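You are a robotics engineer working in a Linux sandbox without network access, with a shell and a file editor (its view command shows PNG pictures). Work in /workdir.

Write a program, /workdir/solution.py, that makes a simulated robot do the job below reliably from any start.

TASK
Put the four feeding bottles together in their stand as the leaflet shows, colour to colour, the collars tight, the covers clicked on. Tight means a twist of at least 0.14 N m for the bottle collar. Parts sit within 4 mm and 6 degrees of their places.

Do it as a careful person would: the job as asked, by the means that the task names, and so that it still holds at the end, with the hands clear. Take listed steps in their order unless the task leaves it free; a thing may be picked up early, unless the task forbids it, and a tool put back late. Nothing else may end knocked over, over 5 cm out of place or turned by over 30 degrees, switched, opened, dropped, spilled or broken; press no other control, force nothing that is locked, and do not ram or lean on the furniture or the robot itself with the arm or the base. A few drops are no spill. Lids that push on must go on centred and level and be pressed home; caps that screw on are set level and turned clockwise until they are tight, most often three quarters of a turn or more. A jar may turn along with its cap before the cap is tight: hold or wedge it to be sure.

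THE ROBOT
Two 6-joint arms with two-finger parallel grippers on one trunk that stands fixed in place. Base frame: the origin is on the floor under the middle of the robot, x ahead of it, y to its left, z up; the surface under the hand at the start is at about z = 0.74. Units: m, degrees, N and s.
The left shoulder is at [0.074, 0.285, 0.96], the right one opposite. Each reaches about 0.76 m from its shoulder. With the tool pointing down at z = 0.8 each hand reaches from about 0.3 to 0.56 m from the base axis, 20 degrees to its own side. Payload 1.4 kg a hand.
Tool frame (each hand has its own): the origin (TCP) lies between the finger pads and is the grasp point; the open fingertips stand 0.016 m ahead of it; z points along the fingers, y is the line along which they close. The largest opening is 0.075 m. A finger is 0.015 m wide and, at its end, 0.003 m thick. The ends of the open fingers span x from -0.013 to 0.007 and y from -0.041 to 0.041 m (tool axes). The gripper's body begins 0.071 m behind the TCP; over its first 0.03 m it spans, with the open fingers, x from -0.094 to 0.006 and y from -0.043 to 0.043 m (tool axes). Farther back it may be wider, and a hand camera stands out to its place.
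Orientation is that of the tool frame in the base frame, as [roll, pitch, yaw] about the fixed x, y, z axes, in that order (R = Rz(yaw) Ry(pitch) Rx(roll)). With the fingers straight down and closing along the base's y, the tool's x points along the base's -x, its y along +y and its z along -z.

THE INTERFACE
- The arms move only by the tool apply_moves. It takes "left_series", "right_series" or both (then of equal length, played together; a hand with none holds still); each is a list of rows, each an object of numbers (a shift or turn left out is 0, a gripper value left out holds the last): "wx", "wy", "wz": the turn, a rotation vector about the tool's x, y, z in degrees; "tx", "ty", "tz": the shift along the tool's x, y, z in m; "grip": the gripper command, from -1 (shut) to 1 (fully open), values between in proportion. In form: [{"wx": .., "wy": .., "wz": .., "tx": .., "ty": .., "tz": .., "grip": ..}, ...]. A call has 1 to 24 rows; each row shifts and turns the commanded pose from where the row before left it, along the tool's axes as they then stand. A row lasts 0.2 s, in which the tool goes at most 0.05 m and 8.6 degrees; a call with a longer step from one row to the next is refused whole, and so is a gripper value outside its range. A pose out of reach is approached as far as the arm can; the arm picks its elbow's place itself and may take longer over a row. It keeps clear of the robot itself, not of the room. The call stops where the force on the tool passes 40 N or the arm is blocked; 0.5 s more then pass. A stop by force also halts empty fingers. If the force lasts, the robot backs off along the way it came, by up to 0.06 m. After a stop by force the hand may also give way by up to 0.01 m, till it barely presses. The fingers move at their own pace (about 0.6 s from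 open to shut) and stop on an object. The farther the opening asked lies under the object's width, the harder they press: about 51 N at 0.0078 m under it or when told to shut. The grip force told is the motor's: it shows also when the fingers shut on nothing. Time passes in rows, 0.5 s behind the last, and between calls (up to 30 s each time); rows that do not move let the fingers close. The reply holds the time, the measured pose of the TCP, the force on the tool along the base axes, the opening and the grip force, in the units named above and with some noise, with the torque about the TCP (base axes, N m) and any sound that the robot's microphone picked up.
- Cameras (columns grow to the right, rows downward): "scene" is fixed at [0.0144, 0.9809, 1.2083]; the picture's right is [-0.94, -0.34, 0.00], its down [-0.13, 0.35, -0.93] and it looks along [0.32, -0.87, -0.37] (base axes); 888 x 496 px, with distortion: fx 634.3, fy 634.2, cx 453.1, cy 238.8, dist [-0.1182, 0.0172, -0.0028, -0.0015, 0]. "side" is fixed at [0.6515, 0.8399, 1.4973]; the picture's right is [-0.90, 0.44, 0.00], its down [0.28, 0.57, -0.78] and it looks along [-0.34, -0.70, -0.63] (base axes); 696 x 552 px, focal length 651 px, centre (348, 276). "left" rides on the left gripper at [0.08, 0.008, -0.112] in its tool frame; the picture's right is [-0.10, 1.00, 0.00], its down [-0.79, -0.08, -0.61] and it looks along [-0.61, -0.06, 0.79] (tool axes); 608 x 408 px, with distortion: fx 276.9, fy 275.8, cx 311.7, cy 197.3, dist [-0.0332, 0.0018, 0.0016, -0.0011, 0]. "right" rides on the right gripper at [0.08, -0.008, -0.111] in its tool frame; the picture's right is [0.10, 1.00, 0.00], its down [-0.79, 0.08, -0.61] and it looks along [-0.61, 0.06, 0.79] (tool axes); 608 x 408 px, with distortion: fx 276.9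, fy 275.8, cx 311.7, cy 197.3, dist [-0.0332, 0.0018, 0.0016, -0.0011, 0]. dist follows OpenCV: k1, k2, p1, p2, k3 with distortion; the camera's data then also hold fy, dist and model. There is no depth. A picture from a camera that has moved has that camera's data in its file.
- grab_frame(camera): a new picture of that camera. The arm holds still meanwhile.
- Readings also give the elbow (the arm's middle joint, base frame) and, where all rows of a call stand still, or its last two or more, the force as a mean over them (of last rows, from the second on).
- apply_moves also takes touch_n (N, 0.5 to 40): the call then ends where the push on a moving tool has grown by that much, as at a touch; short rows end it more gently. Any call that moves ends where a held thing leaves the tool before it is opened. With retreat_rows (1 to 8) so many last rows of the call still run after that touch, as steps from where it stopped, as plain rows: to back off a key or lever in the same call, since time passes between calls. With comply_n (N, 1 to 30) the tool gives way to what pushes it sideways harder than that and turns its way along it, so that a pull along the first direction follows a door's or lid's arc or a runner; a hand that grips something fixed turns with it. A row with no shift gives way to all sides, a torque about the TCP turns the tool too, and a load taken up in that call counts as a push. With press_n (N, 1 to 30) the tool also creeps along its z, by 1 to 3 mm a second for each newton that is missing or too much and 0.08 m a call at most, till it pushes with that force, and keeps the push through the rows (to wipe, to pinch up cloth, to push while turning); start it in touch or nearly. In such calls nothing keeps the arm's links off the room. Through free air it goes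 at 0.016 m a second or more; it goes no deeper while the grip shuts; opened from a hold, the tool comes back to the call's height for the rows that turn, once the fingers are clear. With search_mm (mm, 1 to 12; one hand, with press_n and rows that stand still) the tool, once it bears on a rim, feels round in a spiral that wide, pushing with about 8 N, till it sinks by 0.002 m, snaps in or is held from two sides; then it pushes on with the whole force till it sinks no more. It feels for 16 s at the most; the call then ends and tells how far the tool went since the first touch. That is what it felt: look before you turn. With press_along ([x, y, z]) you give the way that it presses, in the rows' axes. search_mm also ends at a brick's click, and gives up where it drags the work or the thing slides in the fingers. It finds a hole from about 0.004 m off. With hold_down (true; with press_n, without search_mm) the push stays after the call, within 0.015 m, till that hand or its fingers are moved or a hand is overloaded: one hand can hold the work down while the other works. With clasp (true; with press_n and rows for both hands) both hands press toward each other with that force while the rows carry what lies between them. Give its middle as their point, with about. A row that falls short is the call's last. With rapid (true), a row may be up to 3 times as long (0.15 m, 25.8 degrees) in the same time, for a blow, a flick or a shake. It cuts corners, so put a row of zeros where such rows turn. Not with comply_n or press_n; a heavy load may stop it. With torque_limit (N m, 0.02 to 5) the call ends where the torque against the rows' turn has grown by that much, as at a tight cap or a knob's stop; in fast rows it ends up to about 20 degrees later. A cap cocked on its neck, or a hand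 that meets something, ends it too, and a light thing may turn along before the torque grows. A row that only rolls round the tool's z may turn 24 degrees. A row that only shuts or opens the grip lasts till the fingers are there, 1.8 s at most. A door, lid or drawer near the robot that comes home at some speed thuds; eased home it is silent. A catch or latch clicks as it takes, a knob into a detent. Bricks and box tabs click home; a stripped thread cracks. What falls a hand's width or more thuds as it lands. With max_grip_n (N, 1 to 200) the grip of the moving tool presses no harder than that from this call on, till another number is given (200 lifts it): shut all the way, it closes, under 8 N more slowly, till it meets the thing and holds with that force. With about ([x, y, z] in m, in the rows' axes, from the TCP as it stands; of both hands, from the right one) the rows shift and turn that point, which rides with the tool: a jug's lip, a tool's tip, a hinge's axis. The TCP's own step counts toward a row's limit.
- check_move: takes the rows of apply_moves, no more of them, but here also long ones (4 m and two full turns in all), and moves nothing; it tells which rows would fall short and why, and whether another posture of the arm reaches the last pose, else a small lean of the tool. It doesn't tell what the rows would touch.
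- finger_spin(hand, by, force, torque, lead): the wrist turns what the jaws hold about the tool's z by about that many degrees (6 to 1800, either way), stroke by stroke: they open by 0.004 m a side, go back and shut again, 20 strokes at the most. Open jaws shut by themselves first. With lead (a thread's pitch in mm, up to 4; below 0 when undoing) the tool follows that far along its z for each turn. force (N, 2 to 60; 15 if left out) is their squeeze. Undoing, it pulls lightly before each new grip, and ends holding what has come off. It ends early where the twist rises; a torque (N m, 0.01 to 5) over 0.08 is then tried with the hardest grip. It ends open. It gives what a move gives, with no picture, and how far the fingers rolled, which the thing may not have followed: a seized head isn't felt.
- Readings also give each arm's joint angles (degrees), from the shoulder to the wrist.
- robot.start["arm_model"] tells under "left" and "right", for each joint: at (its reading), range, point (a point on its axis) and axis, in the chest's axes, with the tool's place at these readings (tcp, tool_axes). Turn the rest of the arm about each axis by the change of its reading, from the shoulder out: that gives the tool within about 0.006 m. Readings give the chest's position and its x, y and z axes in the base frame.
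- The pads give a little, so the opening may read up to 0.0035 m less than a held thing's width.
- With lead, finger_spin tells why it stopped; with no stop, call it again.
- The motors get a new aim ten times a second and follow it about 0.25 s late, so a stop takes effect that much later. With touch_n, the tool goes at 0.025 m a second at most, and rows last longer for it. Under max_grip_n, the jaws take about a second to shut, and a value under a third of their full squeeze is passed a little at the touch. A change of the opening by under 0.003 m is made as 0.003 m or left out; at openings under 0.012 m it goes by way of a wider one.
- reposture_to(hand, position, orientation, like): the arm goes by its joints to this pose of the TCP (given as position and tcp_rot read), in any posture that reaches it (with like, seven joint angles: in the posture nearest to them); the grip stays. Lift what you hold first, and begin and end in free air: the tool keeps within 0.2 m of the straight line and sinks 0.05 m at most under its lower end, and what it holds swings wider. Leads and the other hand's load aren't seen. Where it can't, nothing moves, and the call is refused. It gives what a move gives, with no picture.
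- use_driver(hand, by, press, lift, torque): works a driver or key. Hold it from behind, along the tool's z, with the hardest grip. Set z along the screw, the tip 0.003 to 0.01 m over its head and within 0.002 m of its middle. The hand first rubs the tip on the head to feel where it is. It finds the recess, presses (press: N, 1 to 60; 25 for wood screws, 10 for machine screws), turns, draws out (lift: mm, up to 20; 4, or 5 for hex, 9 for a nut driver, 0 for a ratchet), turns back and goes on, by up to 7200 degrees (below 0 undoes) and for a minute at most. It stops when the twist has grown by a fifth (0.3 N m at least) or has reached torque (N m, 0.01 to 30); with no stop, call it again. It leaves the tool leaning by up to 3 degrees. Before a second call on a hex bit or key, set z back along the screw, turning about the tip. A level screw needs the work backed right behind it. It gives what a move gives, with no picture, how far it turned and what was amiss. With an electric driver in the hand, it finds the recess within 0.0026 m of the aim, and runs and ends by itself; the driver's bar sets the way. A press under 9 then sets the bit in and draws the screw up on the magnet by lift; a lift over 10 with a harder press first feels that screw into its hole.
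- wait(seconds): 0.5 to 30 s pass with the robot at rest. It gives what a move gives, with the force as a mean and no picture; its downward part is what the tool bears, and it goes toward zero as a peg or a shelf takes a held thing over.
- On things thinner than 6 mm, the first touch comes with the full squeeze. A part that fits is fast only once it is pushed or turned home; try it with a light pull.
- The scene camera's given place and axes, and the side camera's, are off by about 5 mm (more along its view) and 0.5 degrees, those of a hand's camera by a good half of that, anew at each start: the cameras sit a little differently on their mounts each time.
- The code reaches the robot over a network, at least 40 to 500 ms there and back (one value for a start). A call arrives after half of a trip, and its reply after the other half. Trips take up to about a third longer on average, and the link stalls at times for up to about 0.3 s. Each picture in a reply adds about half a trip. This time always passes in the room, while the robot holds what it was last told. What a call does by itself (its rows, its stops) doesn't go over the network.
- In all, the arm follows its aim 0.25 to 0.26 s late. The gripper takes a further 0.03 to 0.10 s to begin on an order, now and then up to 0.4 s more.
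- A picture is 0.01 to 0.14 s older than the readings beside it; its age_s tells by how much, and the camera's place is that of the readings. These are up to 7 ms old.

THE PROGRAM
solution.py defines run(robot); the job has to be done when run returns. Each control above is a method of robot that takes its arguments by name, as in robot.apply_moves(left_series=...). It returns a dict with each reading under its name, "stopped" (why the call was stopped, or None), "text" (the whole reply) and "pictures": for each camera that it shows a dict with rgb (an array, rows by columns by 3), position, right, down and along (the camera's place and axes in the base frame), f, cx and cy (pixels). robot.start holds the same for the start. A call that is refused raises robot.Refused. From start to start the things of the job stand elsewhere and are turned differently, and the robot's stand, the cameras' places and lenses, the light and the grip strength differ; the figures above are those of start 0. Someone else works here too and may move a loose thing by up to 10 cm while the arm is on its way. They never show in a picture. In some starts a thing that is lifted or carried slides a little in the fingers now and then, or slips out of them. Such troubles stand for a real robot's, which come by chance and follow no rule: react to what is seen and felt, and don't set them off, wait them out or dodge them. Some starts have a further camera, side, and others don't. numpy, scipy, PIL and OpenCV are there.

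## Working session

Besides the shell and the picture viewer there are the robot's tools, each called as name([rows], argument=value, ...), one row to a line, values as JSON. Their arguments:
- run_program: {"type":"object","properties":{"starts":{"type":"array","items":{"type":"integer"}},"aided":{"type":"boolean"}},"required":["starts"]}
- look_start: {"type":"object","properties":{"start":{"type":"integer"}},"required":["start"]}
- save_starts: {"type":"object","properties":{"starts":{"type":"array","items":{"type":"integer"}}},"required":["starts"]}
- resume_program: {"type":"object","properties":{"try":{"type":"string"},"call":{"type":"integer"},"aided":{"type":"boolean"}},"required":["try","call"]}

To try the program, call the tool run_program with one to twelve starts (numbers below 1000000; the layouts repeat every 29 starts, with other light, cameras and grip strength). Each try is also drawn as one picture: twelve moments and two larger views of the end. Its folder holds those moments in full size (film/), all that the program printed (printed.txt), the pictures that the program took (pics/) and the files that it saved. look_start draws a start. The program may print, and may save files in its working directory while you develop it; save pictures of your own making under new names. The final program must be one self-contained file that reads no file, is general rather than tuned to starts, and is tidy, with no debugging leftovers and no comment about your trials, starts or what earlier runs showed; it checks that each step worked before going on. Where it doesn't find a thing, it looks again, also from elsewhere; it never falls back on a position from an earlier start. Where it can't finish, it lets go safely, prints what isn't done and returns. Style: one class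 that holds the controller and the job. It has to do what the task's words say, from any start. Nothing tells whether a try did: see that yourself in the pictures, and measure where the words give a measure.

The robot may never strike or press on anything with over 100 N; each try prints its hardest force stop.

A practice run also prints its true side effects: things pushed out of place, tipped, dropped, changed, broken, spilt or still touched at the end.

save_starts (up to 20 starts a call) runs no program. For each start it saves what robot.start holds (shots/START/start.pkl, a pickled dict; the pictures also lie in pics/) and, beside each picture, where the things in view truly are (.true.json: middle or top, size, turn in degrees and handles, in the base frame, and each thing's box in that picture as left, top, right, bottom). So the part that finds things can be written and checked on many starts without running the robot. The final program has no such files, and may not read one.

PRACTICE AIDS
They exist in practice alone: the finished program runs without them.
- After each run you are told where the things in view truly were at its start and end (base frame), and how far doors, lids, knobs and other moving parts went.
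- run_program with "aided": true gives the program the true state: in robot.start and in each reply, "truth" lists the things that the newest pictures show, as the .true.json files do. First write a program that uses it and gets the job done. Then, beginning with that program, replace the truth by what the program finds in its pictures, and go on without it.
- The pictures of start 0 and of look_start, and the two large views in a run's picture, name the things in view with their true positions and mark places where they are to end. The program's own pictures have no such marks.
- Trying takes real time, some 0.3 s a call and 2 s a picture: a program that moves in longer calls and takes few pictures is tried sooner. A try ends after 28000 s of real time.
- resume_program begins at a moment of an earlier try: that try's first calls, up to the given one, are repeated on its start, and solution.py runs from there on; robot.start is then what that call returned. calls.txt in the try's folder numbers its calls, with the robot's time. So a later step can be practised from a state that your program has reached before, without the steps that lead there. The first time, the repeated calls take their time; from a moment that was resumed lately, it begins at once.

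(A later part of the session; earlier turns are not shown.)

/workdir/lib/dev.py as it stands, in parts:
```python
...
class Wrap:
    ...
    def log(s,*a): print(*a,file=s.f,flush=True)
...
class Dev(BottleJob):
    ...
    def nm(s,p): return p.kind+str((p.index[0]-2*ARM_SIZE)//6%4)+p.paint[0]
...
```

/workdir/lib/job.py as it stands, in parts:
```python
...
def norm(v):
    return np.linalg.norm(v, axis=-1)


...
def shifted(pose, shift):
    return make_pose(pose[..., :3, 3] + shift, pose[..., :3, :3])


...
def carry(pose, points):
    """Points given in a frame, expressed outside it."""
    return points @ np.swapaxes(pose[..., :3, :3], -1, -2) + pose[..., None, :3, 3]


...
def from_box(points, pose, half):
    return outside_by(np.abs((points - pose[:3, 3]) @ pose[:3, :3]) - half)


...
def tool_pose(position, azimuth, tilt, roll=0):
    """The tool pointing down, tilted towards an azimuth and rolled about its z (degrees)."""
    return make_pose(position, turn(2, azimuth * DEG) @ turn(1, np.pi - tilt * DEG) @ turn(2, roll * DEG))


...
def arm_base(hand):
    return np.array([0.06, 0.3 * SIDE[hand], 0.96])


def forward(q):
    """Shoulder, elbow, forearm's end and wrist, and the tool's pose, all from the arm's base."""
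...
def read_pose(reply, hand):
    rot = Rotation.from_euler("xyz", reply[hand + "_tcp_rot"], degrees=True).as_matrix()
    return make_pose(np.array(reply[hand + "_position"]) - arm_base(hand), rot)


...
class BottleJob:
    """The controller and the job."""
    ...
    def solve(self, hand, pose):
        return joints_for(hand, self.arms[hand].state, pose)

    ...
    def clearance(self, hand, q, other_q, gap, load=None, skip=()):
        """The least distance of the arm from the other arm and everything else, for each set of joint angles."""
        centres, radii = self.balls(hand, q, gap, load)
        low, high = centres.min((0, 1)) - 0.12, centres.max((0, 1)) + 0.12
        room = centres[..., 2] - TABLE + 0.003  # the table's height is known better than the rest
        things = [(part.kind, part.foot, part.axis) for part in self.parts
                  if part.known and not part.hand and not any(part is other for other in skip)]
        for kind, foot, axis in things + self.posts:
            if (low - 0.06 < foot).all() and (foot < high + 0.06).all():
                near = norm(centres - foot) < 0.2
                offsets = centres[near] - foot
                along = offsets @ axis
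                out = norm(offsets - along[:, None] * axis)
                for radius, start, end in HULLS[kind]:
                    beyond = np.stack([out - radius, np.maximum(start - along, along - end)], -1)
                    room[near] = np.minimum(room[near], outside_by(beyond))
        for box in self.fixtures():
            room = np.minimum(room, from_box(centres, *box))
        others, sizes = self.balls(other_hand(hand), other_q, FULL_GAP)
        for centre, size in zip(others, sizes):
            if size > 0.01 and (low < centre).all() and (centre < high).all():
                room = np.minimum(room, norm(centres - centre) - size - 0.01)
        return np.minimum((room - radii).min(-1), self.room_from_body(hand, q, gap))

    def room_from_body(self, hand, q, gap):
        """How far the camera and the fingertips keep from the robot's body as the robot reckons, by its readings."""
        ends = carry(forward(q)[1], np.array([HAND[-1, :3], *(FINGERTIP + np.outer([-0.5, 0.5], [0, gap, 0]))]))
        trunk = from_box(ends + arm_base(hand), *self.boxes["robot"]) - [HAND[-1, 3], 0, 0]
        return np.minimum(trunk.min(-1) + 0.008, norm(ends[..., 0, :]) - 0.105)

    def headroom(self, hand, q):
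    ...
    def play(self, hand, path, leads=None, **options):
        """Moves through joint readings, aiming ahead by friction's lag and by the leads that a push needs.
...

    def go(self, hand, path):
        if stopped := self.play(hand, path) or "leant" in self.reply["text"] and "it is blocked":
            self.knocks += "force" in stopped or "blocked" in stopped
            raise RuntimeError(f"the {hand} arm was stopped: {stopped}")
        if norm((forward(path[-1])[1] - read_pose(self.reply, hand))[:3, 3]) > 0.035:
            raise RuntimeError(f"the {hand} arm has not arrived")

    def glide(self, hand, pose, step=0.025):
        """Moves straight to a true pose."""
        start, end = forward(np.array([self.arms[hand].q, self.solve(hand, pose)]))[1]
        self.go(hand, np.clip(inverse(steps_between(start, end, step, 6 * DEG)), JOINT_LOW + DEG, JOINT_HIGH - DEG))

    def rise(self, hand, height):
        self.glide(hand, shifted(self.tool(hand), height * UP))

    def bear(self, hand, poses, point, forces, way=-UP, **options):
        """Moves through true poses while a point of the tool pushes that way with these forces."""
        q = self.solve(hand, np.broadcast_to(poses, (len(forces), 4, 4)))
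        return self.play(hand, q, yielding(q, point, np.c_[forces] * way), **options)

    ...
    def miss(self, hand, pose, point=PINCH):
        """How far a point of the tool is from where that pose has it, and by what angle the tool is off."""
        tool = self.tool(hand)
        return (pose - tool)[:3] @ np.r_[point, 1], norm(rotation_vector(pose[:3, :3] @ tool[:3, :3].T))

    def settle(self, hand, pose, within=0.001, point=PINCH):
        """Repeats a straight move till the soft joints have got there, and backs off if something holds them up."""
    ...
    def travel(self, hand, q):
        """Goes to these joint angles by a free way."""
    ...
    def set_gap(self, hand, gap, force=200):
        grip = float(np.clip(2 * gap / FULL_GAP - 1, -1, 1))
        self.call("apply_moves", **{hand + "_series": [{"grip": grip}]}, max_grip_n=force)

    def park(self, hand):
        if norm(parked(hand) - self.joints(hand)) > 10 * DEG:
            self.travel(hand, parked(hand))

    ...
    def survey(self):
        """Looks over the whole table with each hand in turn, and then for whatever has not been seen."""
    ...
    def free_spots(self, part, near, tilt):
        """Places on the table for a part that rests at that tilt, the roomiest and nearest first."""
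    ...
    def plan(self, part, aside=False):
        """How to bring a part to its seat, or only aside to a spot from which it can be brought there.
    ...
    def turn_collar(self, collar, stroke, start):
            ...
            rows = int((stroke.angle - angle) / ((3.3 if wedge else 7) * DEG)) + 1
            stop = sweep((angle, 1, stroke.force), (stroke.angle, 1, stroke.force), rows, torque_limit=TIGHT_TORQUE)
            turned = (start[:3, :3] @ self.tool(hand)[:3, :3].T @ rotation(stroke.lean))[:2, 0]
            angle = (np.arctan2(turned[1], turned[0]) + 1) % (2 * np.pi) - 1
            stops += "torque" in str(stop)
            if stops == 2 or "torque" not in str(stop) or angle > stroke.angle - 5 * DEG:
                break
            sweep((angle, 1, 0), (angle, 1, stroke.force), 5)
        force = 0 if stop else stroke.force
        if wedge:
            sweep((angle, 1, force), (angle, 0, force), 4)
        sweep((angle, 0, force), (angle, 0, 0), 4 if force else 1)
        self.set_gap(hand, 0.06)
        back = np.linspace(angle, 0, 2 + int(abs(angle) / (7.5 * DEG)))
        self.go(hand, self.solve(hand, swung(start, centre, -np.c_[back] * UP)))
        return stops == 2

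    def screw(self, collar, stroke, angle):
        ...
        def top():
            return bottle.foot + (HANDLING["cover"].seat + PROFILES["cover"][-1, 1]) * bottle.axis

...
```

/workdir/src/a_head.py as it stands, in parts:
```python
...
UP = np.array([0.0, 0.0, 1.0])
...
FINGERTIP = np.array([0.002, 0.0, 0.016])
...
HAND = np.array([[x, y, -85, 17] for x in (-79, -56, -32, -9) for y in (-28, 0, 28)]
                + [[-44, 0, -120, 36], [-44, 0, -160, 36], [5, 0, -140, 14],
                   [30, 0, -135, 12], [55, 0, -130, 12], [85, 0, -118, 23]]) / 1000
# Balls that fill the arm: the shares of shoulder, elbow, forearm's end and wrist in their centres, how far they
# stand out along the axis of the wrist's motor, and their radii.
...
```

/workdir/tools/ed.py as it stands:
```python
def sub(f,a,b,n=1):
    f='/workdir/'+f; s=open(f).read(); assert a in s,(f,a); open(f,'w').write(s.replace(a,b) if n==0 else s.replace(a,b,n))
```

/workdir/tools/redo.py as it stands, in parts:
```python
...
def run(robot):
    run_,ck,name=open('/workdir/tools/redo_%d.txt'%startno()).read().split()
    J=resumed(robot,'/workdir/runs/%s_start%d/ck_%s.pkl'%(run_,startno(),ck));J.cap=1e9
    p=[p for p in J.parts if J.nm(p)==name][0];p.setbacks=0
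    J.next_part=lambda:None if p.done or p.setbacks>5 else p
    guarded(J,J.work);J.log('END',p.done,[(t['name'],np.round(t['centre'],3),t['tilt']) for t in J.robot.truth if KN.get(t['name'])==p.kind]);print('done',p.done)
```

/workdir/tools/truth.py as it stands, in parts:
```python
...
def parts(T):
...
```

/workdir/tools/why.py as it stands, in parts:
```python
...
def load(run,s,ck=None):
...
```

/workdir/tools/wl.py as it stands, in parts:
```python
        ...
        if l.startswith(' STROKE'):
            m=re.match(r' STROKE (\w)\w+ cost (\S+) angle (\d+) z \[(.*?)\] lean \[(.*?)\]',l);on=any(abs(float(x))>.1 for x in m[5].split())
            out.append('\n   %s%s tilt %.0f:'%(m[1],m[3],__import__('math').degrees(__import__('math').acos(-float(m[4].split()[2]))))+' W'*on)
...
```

```bash
cd /workdir; cp lib/job.py /tmp/job_040.py; cat > /tmp/e.py <<'E'
import sys;sys.path.insert(0,'/workdir/tools')
from ed import sub
sub('src/e_move.py','''    def room_from_body(self, hand, q, gap):
        """How far the camera and the fingertips keep from the robot's body as the robot reckons, by its readings."""
        ends = carry(forward(q)[1], np.array([HAND[-1, :3], *(FINGERTIP + np.outer([-0.5, 0.5], [0, gap, 0]))]))
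        trunk = from_box(ends + arm_base(hand), *self.boxes["robot"]) - [HAND[-1, 3], 0, 0]
        return np.minimum(trunk.min(-1) + 0.008, norm(ends[..., 0, :]) - 0.105)
''','''    def room_from_body(self, hand, q):
        """How far the camera and the gripper keep from the robot's body as the robot reckons, by its readings."""
        centres = carry(forward(q)[1], GUARDS[:, :3])
        trunk = from_box(centres + arm_base(hand), *self.boxes["robot"]) - GUARDS[:, 3]
        return np.minimum(trunk.min(-1), norm(centres[..., 0, :]) - 0.105)
''')
sub('src/e_move.py','self.room_from_body(hand, q, gap))','self.room_from_body(hand, q))')
sub('src/a_head.py','''# Balls that fill the arm:''','''# Balls round the camera and the gripper that the robot itself keeps off its trunk.
GUARDS = np.array([[85, 0, -118, 15], [-44, 0, -85, 53]]) / 1000
# Balls that fill the arm:''')
sub('src/e_move.py','''    def go(self, hand, path):
        if stopped :=''','''    def go(self, hand, path):
        """Moves through free air. If something holds the soft arm up, it goes back the way it came."""
        arm = self.arms[hand]
        start, end = arm.q, forward(path[-1])[1]
        if stopped :=''')
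sub('src/e_move.py','''        if norm((forward(path[-1])[1] - read_pose(self.reply, hand))[:3, 3]) > 0.035:
''','''        if norm((end - read_pose(self.reply, hand))[:3, 3]) > 0.028:
            arm.q, arm.aim = path[-1], end
            self.play(hand, [*path[-2::-1], start])
''')
sub('src/i_job.py','''        force = 0
        while "snap" not in self.heard and force < 32:
            force += 8
            if self.bear(hand, shifted(pose, top()), FINGERTIP, np.linspace(force - 8, force, 5)[1:], way):
                force = 0
                break
        cover.done = "snap" in self.heard
        self.bear(hand, shifted(pose, top()), FINGERTIP, np.linspace(force, 0, 6)[1:], way)
''','''        for before, force in ((0, 12), (12, 24), (24, 32)):
            stopped = self.bear(hand, shifted(pose, top()), FINGERTIP, np.linspace(before, force, 5)[1:], way)
            if stopped or "snap" in self.heard:
                break
        cover.done = "snap" in self.heard
        self.bear(hand, shifted(pose, top()), FINGERTIP, np.linspace(0 if stopped else force, 0, 6)[1:], way)
''')
E
python3 /tmp/e.py && tools/build.sh; diff /tmp/job_040.py lib/job.py | head -80; awk 'length>120' lib/job.py | wc -l
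for l in $(seq 0 28); do for r in 040 034 030 029 028 027 026; do f=$(for d in runs/${r}_start*; do s=${d##*start}; [ $((s%29)) = $l ] && [ -f $d/log.txt ] && echo $d; done | head -1); [ -n "$f" ] && { echo -n "$l:${f#runs/} "; break; }; done; done; nproc
```

```text
38a39,40
> # Balls round the camera and the gripper that the robot itself keeps off its trunk.
> GUARDS = np.array([[85, 0, -118, 15], [-44, 0, -85, 53]]) / 1000
941c943
<         return np.minimum((room - radii).min(-1), self.room_from_body(hand, q, gap))
---
>         return np.minimum((room - radii).min(-1), self.room_from_body(hand, q))
943,947c945,949
<     def room_from_body(self, hand, q, gap):
<         """How far the camera and the fingertips keep from the robot's body as the robot reckons, by its readings."""
<         ends = carry(forward(q)[1], np.array([HAND[-1, :3], *(FINGERTIP + np.outer([-0.5, 0.5], [0, gap, 0]))]))
<         trunk = from_box(ends + arm_base(hand), *self.boxes["robot"]) - [HAND[-1, 3], 0, 0]
<         return np.minimum(trunk.min(-1) + 0.008, norm(ends[..., 0, :]) - 0.105)
---
>     def room_from_body(self, hand, q):
>         """How far the camera and the gripper keep from the robot's body as the robot reckons, by its readings."""
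>         centres = carry(forward(q)[1], GUARDS[:, :3])
>         trunk = from_box(centres + arm_base(hand), *self.boxes["robot"]) - GUARDS[:, 3]
>         return np.minimum(trunk.min(-1), norm(centres[..., 0, :]) - 0.105)
1047a1050,1052
>         """Moves through free air. If something holds the soft arm up, it goes back the way it came."""
>         arm = self.arms[hand]
>         start, end = arm.q, forward(path[-1])[1]
1051c1056,1058
<         if norm((forward(path[-1])[1] - read_pose(self.reply, hand))[:3, 3]) > 0.035:
---
>         if norm((end - read_pose(self.reply, hand))[:3, 3]) > 0.028:
>             arm.q, arm.aim = path[-1], end
>             self.play(hand, [*path[-2::-1], start])
1648,1652c1655,1657
<         force = 0
<         while "snap" not in self.heard and force < 32:
<             force += 8
<             if self.bear(hand, shifted(pose, top()), FINGERTIP, np.linspace(force - 8, force, 5)[1:], way):
<                 force = 0
---
>         for before, force in ((0, 12), (12, 24), (24, 32)):
>             stopped = self.bear(hand, shifted(pose, top()), FINGERTIP, np.linspace(before, force, 5)[1:], way)
>             if stopped or "snap" in self.heard:
1655c1660
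<         self.bear(hand, shifted(pose, top()), FINGERTIP, np.linspace(force, 0, 6)[1:], way)
---
>         self.bear(hand, shifted(pose, top()), FINGERTIP, np.linspace(0 if stopped else force, 0, 6)[1:], way)
0
0:040_start87 1:040_start88 2:040_start89 3:029_start32 4:026_start4 5:029_start34 6:040_start93 7:040_start94 8:040_start124 9:029_start38 11:040_start98 12:040_start99 14:034_start43 15:034_start44 16:040_start103 17:034_start46 19:034_start48 20:027_start20 21:028_start50 22:040_start109 23:027_start23 24:028_start53 25:040_start112 26:040_start113 27:034_start56 28:027_start28 2
```

```bash
cd /workdir; grep -h -B1 "GOMISS" runs/03[4-9]*/log.txt runs/040*/log.txt | grep -v "^--" | paste - - | grep -v "stopped in" | awk '{print $NF, $0}' | sort -n | cut -c1-150 | tail -8
cat > /tmp/cmp_plans.py <<'E'
import sys;sys.path.insert(0,'/workdir/tools')
from why import *
import job
def old(self,hand,q):
    gap=self._gap
    ends = carry(forward(q)[1], np.array([HAND[-1, :3], *(FINGERTIP + np.outer([-0.5, 0.5], [0, gap, 0]))]))
    trunk = from_box(ends + arm_base(hand), *self.boxes["robot"]) - [HAND[-1, 3], 0, 0]
    return np.minimum(trunk.min(-1) + 0.008, norm(ends[..., 0, :]) - 0.105)
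new=job.BottleJob.room_from_body;cl=job.BottleJob.clearance
def clr(self,hand,q,oq,gap,*a,**k):
    self._gap=gap;return cl(self,hand,q,oq,gap,*a,**k)
job.BottleJob.clearance=clr
for d in sys.argv[1:]:
    run,s=d.split('_start');s=int(s)
    L=open(f'/workdir/runs/{d}/log.txt').read().split('\n');seen=set()
    for k,l in enumerate(L):
        if l.startswith('STEP') and L[k-1].startswith('CHECK'):
            name=l.split()[1]
            foot=np.array(re.findall(r'\[(.*?)\]',l)[0].split(),float)
            if name in seen or foot[0]>245 or abs(foot[1])>480: continue
            seen.add(name)
            try:
                J=load(run,s,L[k-1].split()[1]);p=[p for p in J.parts if J.nm(p)==name][0];o=[]
                for f in (old,new):
                    job.BottleJob.room_from_body=f;r=J.plan(p);o.append((round(float(r.cost),1),getattr(r,'hand',0),getattr(r,'pose',np.eye(4))[:3,2].round(2).tolist(),getattr(r,'spot',None) is not None))
                if abs(o[0][0]-o[1][0])>.3 or o[1][0]>15: print(d,name,foot.round(),*o,flush=True)
            except Exception as e: print(d,name,repr(e))
E
A="040_start87 040_start88 040_start89 029_start32 029_start34 040_start93 040_start94 040_start124 029_start38 040_start98 040_start99 034_start43 029_start29"
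B="034_start44 040_start103 034_start46 034_start48 028_start50 040_start109 028_start53 040_start112 040_start113 034_start56 028_start51 029_start84 028_start30"
(OMP_NUM_THREADS=1 python3 /tmp/cmp_plans.py $A > /tmp/a.txt 2>&1 &  OMP_NUM_THREADS=1 python3 /tmp/cmp_plans.py $B > /tmp/b.txt 2>&1; wait); cat /tmp/a.txt /tmp/b.txt
```

```text
55   #916 2068.9 left_series=6 [0.4361, 0.0835, 0.9678] [-84.1, 74.5, -68.5] F[-1.2, 1.8, 10.8] T[-0.01, -0.11, 0.05] g32.3/18	  GOMISS 55
57   #882 2023.0 left_series=24 [0.5179, 0.4036, 0.7721] [-171.9, -17.2, -94.5] F[-6.4, -3.7, 0.6] T[0.05, 0.03, 0.03] g31.9/17	  GOMISS 57
58   #632 1590.8 left_series=6 [0.4435, 0.0879, 0.9725] [-138.1, 72.4, -127.6] F[-0.9, 0.9, 10.2] T[0.11, 0.01, 0.07] g32.3/19	  GOMISS 58
58   #728 1786.0 left_series=6 [0.4419, 0.0897, 0.9716] [-115.6, 76.3, -104.8] F[-0.4, 0.4, 10.1] T[0.1, 0.04, 0.03] g32.3/19	  GOMISS 58
58   #764 1840.0 left_series=6 [0.4397, 0.0878, 0.9722] [-118.4, 76.2, -106.2] F[-1.3, 0.9, 10.7] T[0.12, 0.04, 0.06] g31.9/19	  GOMISS 58
61   #879 2015.4 left_series=6 [0.4504, 0.0832, 0.974] [-151.4, 68.2, -153.0] F[0.1, 0.2, 8.5] T[0.11, 0.02, 0.0] g31.9/17	  GOMISS 61
62   #989 2166.0 left_series=6 [0.4493, 0.0845, 0.9776] [-163.0, 65.5, 172.0] F[-0.2, -0.3, 7.2] T[0.04, -0.01, -0.02] g31.9/18	  GOMISS 62
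68   #992 2172.9 left_series=20 [0.5042, 0.4043, 0.767] [-174.9, -13.8, -88.1] F[-6.8, -4.1, 2.8] T[0.0, -0.01, 0.02] g31.9/19	  GOMISS 68
040_start88 vent1p [ 194. -217.  744.] (5.0, 'right', [-0.34, -0.19, -0.92], False) (7.4, 'left', [-0.34, -0.19, -0.92], True)
040_start109 vent2p [158. 301. 733.] (29.1, 'left', [-0.13, -0.11, -0.99], False) (29.1, 'left', [-0.13, -0.11, -0.99], False)
040_start113 vent0p [166. -17. 739.] (30.6, 'right', [-0.14, -0.14, -0.98], True) (30.6, 'right', [-0.14, -0.14, -0.98], True)
028_start51 vent3p [155. 302. 733.] (27.3, 'left', [-0.29, -0.17, -0.94], False) (27.3, 'left', [-0.29, -0.17, -0.94], False)
029_start84 vent0p [166. -16. 740.] (30.6, 'right', [-0.29, 0.62, -0.73], True) (30.6, 'right', [-0.29, 0.62, -0.73], True)
028_start30 vent3p [ 194. -217.  744.] (5.1, 'right', [-0.34, -0.19, -0.92], False) (7.4, 'left', [-0.34, -0.19, -0.92], True)
```

```bash
cd /workdir; cat > solution.py <<'E'
import sys;sys.path.insert(0,'/workdir/lib')
from dev import *
def run(robot):
    J=Dev(robot);J.survey()
    hand='right';p=J.parts[4]
    spot=next(J.free_spots(p,np.array([.42,-.3,.74]),0))[0];print(spot)
    J.park('left');J.set_gap(hand,0,20)
    pose=tool_pose(spot+.04*UP,0,10)
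    J.travel(hand,J.solve(hand,pose));J.settle(hand,pose);print(J.reply[hand+'_position'])
    try: J.glide(hand,shifted(pose,-.065*UP),.015)
    except RuntimeError as e: print(e)
    print(J.reply[hand+'_position'],J.reply[hand+'_force'])
    J.rise(hand,.05);print(J.reply[hand+'_position'],J.miss(hand,shifted(pose,.05*UP)))
E
```

```text
(no output)
```

run_program(starts=[2])

```text
start 2: the program ran to its end; ended at 91 s after 55 calls; force stops 0; side effects: none; picture: runs/041_start2/film.png
truly, at the start (base frame, m): bottle stand middle [0.488, 0.067, 0.758], turned -83.0 degrees; feeding bottle middle [0.497, 0.523, 0.802], turned 11.0 degrees; vent tube middle [0.357, 0.058, 0.751], turned 148.0 degrees; latex teat middle [0.385, 0.278, 0.76], turned -90.0 degrees; feeding bottle middle [0.432, 0.349, 0.802], turned 82.0 degrees; vent tube middle [0.357, 0.338, 0.751], turned -147.0 degrees; latex teat middle [0.562, -0.152, 0.76], turned 174.0 degrees; feeding bottle middle [0.61, 0.367, 0.802], turned -27.0 degrees; vent tube middle [0.658, 0.284, 0.751], turned -93.0 degrees; latex teat middle [0.303, -0.374, 0.76], turned -10.0 degrees; feeding bottle middle [0.374, 0.444, 0.802], turned -87.0 degrees; vent tube middle [0.613, 0.006, 0.751], turned 68.0 degrees; latex teat middle [0.742, -0.169, 0.76], turned -61.0 degrees; bottle collar middle [0.387, -0.265, 0.75], turned 88.0 degrees; teat cover middle [0.637, -0.125, 0.765], turned 1.0 degrees; bottle collar middle [0.281, -0.186, 0.75], turned 100.0 degrees
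truly, at the end (base frame, m): bottle stand middle [0.488, 0.067, 0.758], turned -83.0 degrees; feeding bottle middle [0.497, 0.523, 0.802], turned 11.0 degrees; vent tube middle [0.357, 0.058, 0.751], turned 148.0 degrees; latex teat middle [0.385, 0.278, 0.76], turned -90.0 degrees; feeding bottle middle [0.432, 0.349, 0.802], turned 82.0 degrees; vent tube middle [0.357, 0.338, 0.751], turned -147.0 degrees; latex teat middle [0.562, -0.152, 0.76], turned 174.0 degrees; feeding bottle middle [0.61, 0.367, 0.802], turned -27.0 degrees; vent tube middle [0.658, 0.284, 0.751], turned -93.0 degrees; latex teat middle [0.303, -0.374, 0.76], turned -10.0 degrees; feeding bottle middle [0.374, 0.444, 0.802], turned -87.0 degrees; vent tube middle [0.613, 0.006, 0.751], turned 68.0 degrees; latex teat middle [0.742, -0.169, 0.76], turned -61.0 degrees; bottle collar middle [0.387, -0.265, 0.75], turned 88.0 degrees; teat cover middle [0.637, -0.125, 0.765], turned 1.0 degrees; bottle collar middle [0.281, -0.186, 0.75], turned 100.0 degrees
[ 0.43 -0.32  0.74]
[0.4409, -0.3244, 0.7796]
the right arm has not arrived
[0.4395, -0.3242, 0.7776] [0.4, -0.2, -0.3]
[0.4395, -0.3239, 0.8279] (array([ 0., -0.,  0.]), np.float64(0.0032130940119059538))
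```

```bash
cd /workdir; cp lib/job.py solution.py; cp solution.py /tmp/solution_042.py; rm -rf /tmp/src_042; cp -r src /tmp/src_042; python3 -m pyflakes solution.py 2>&1 | head; python3 -c "import ast;ast.parse(open('solution.py').read())"; ls runs | sed 's/.*start//' | sort -n | uniq | tr '\n' ' '
```

```text
python3.13: No module named pyflakes
0 1 2 3 4 5 6 7 8 9 10 11 12 13 14 15 16 17 18 19 20 21 22 23 24 25 26 27 28 29 30 31 32 34 35 36 37 38 40 41 43 44 46 48 50 51 53 54 55 56 60 64 66 69 70 84 87 88 89 93 94 95 98 99 101 102 103 104 105 106 107 108 109 110 111 112 113 124 
```

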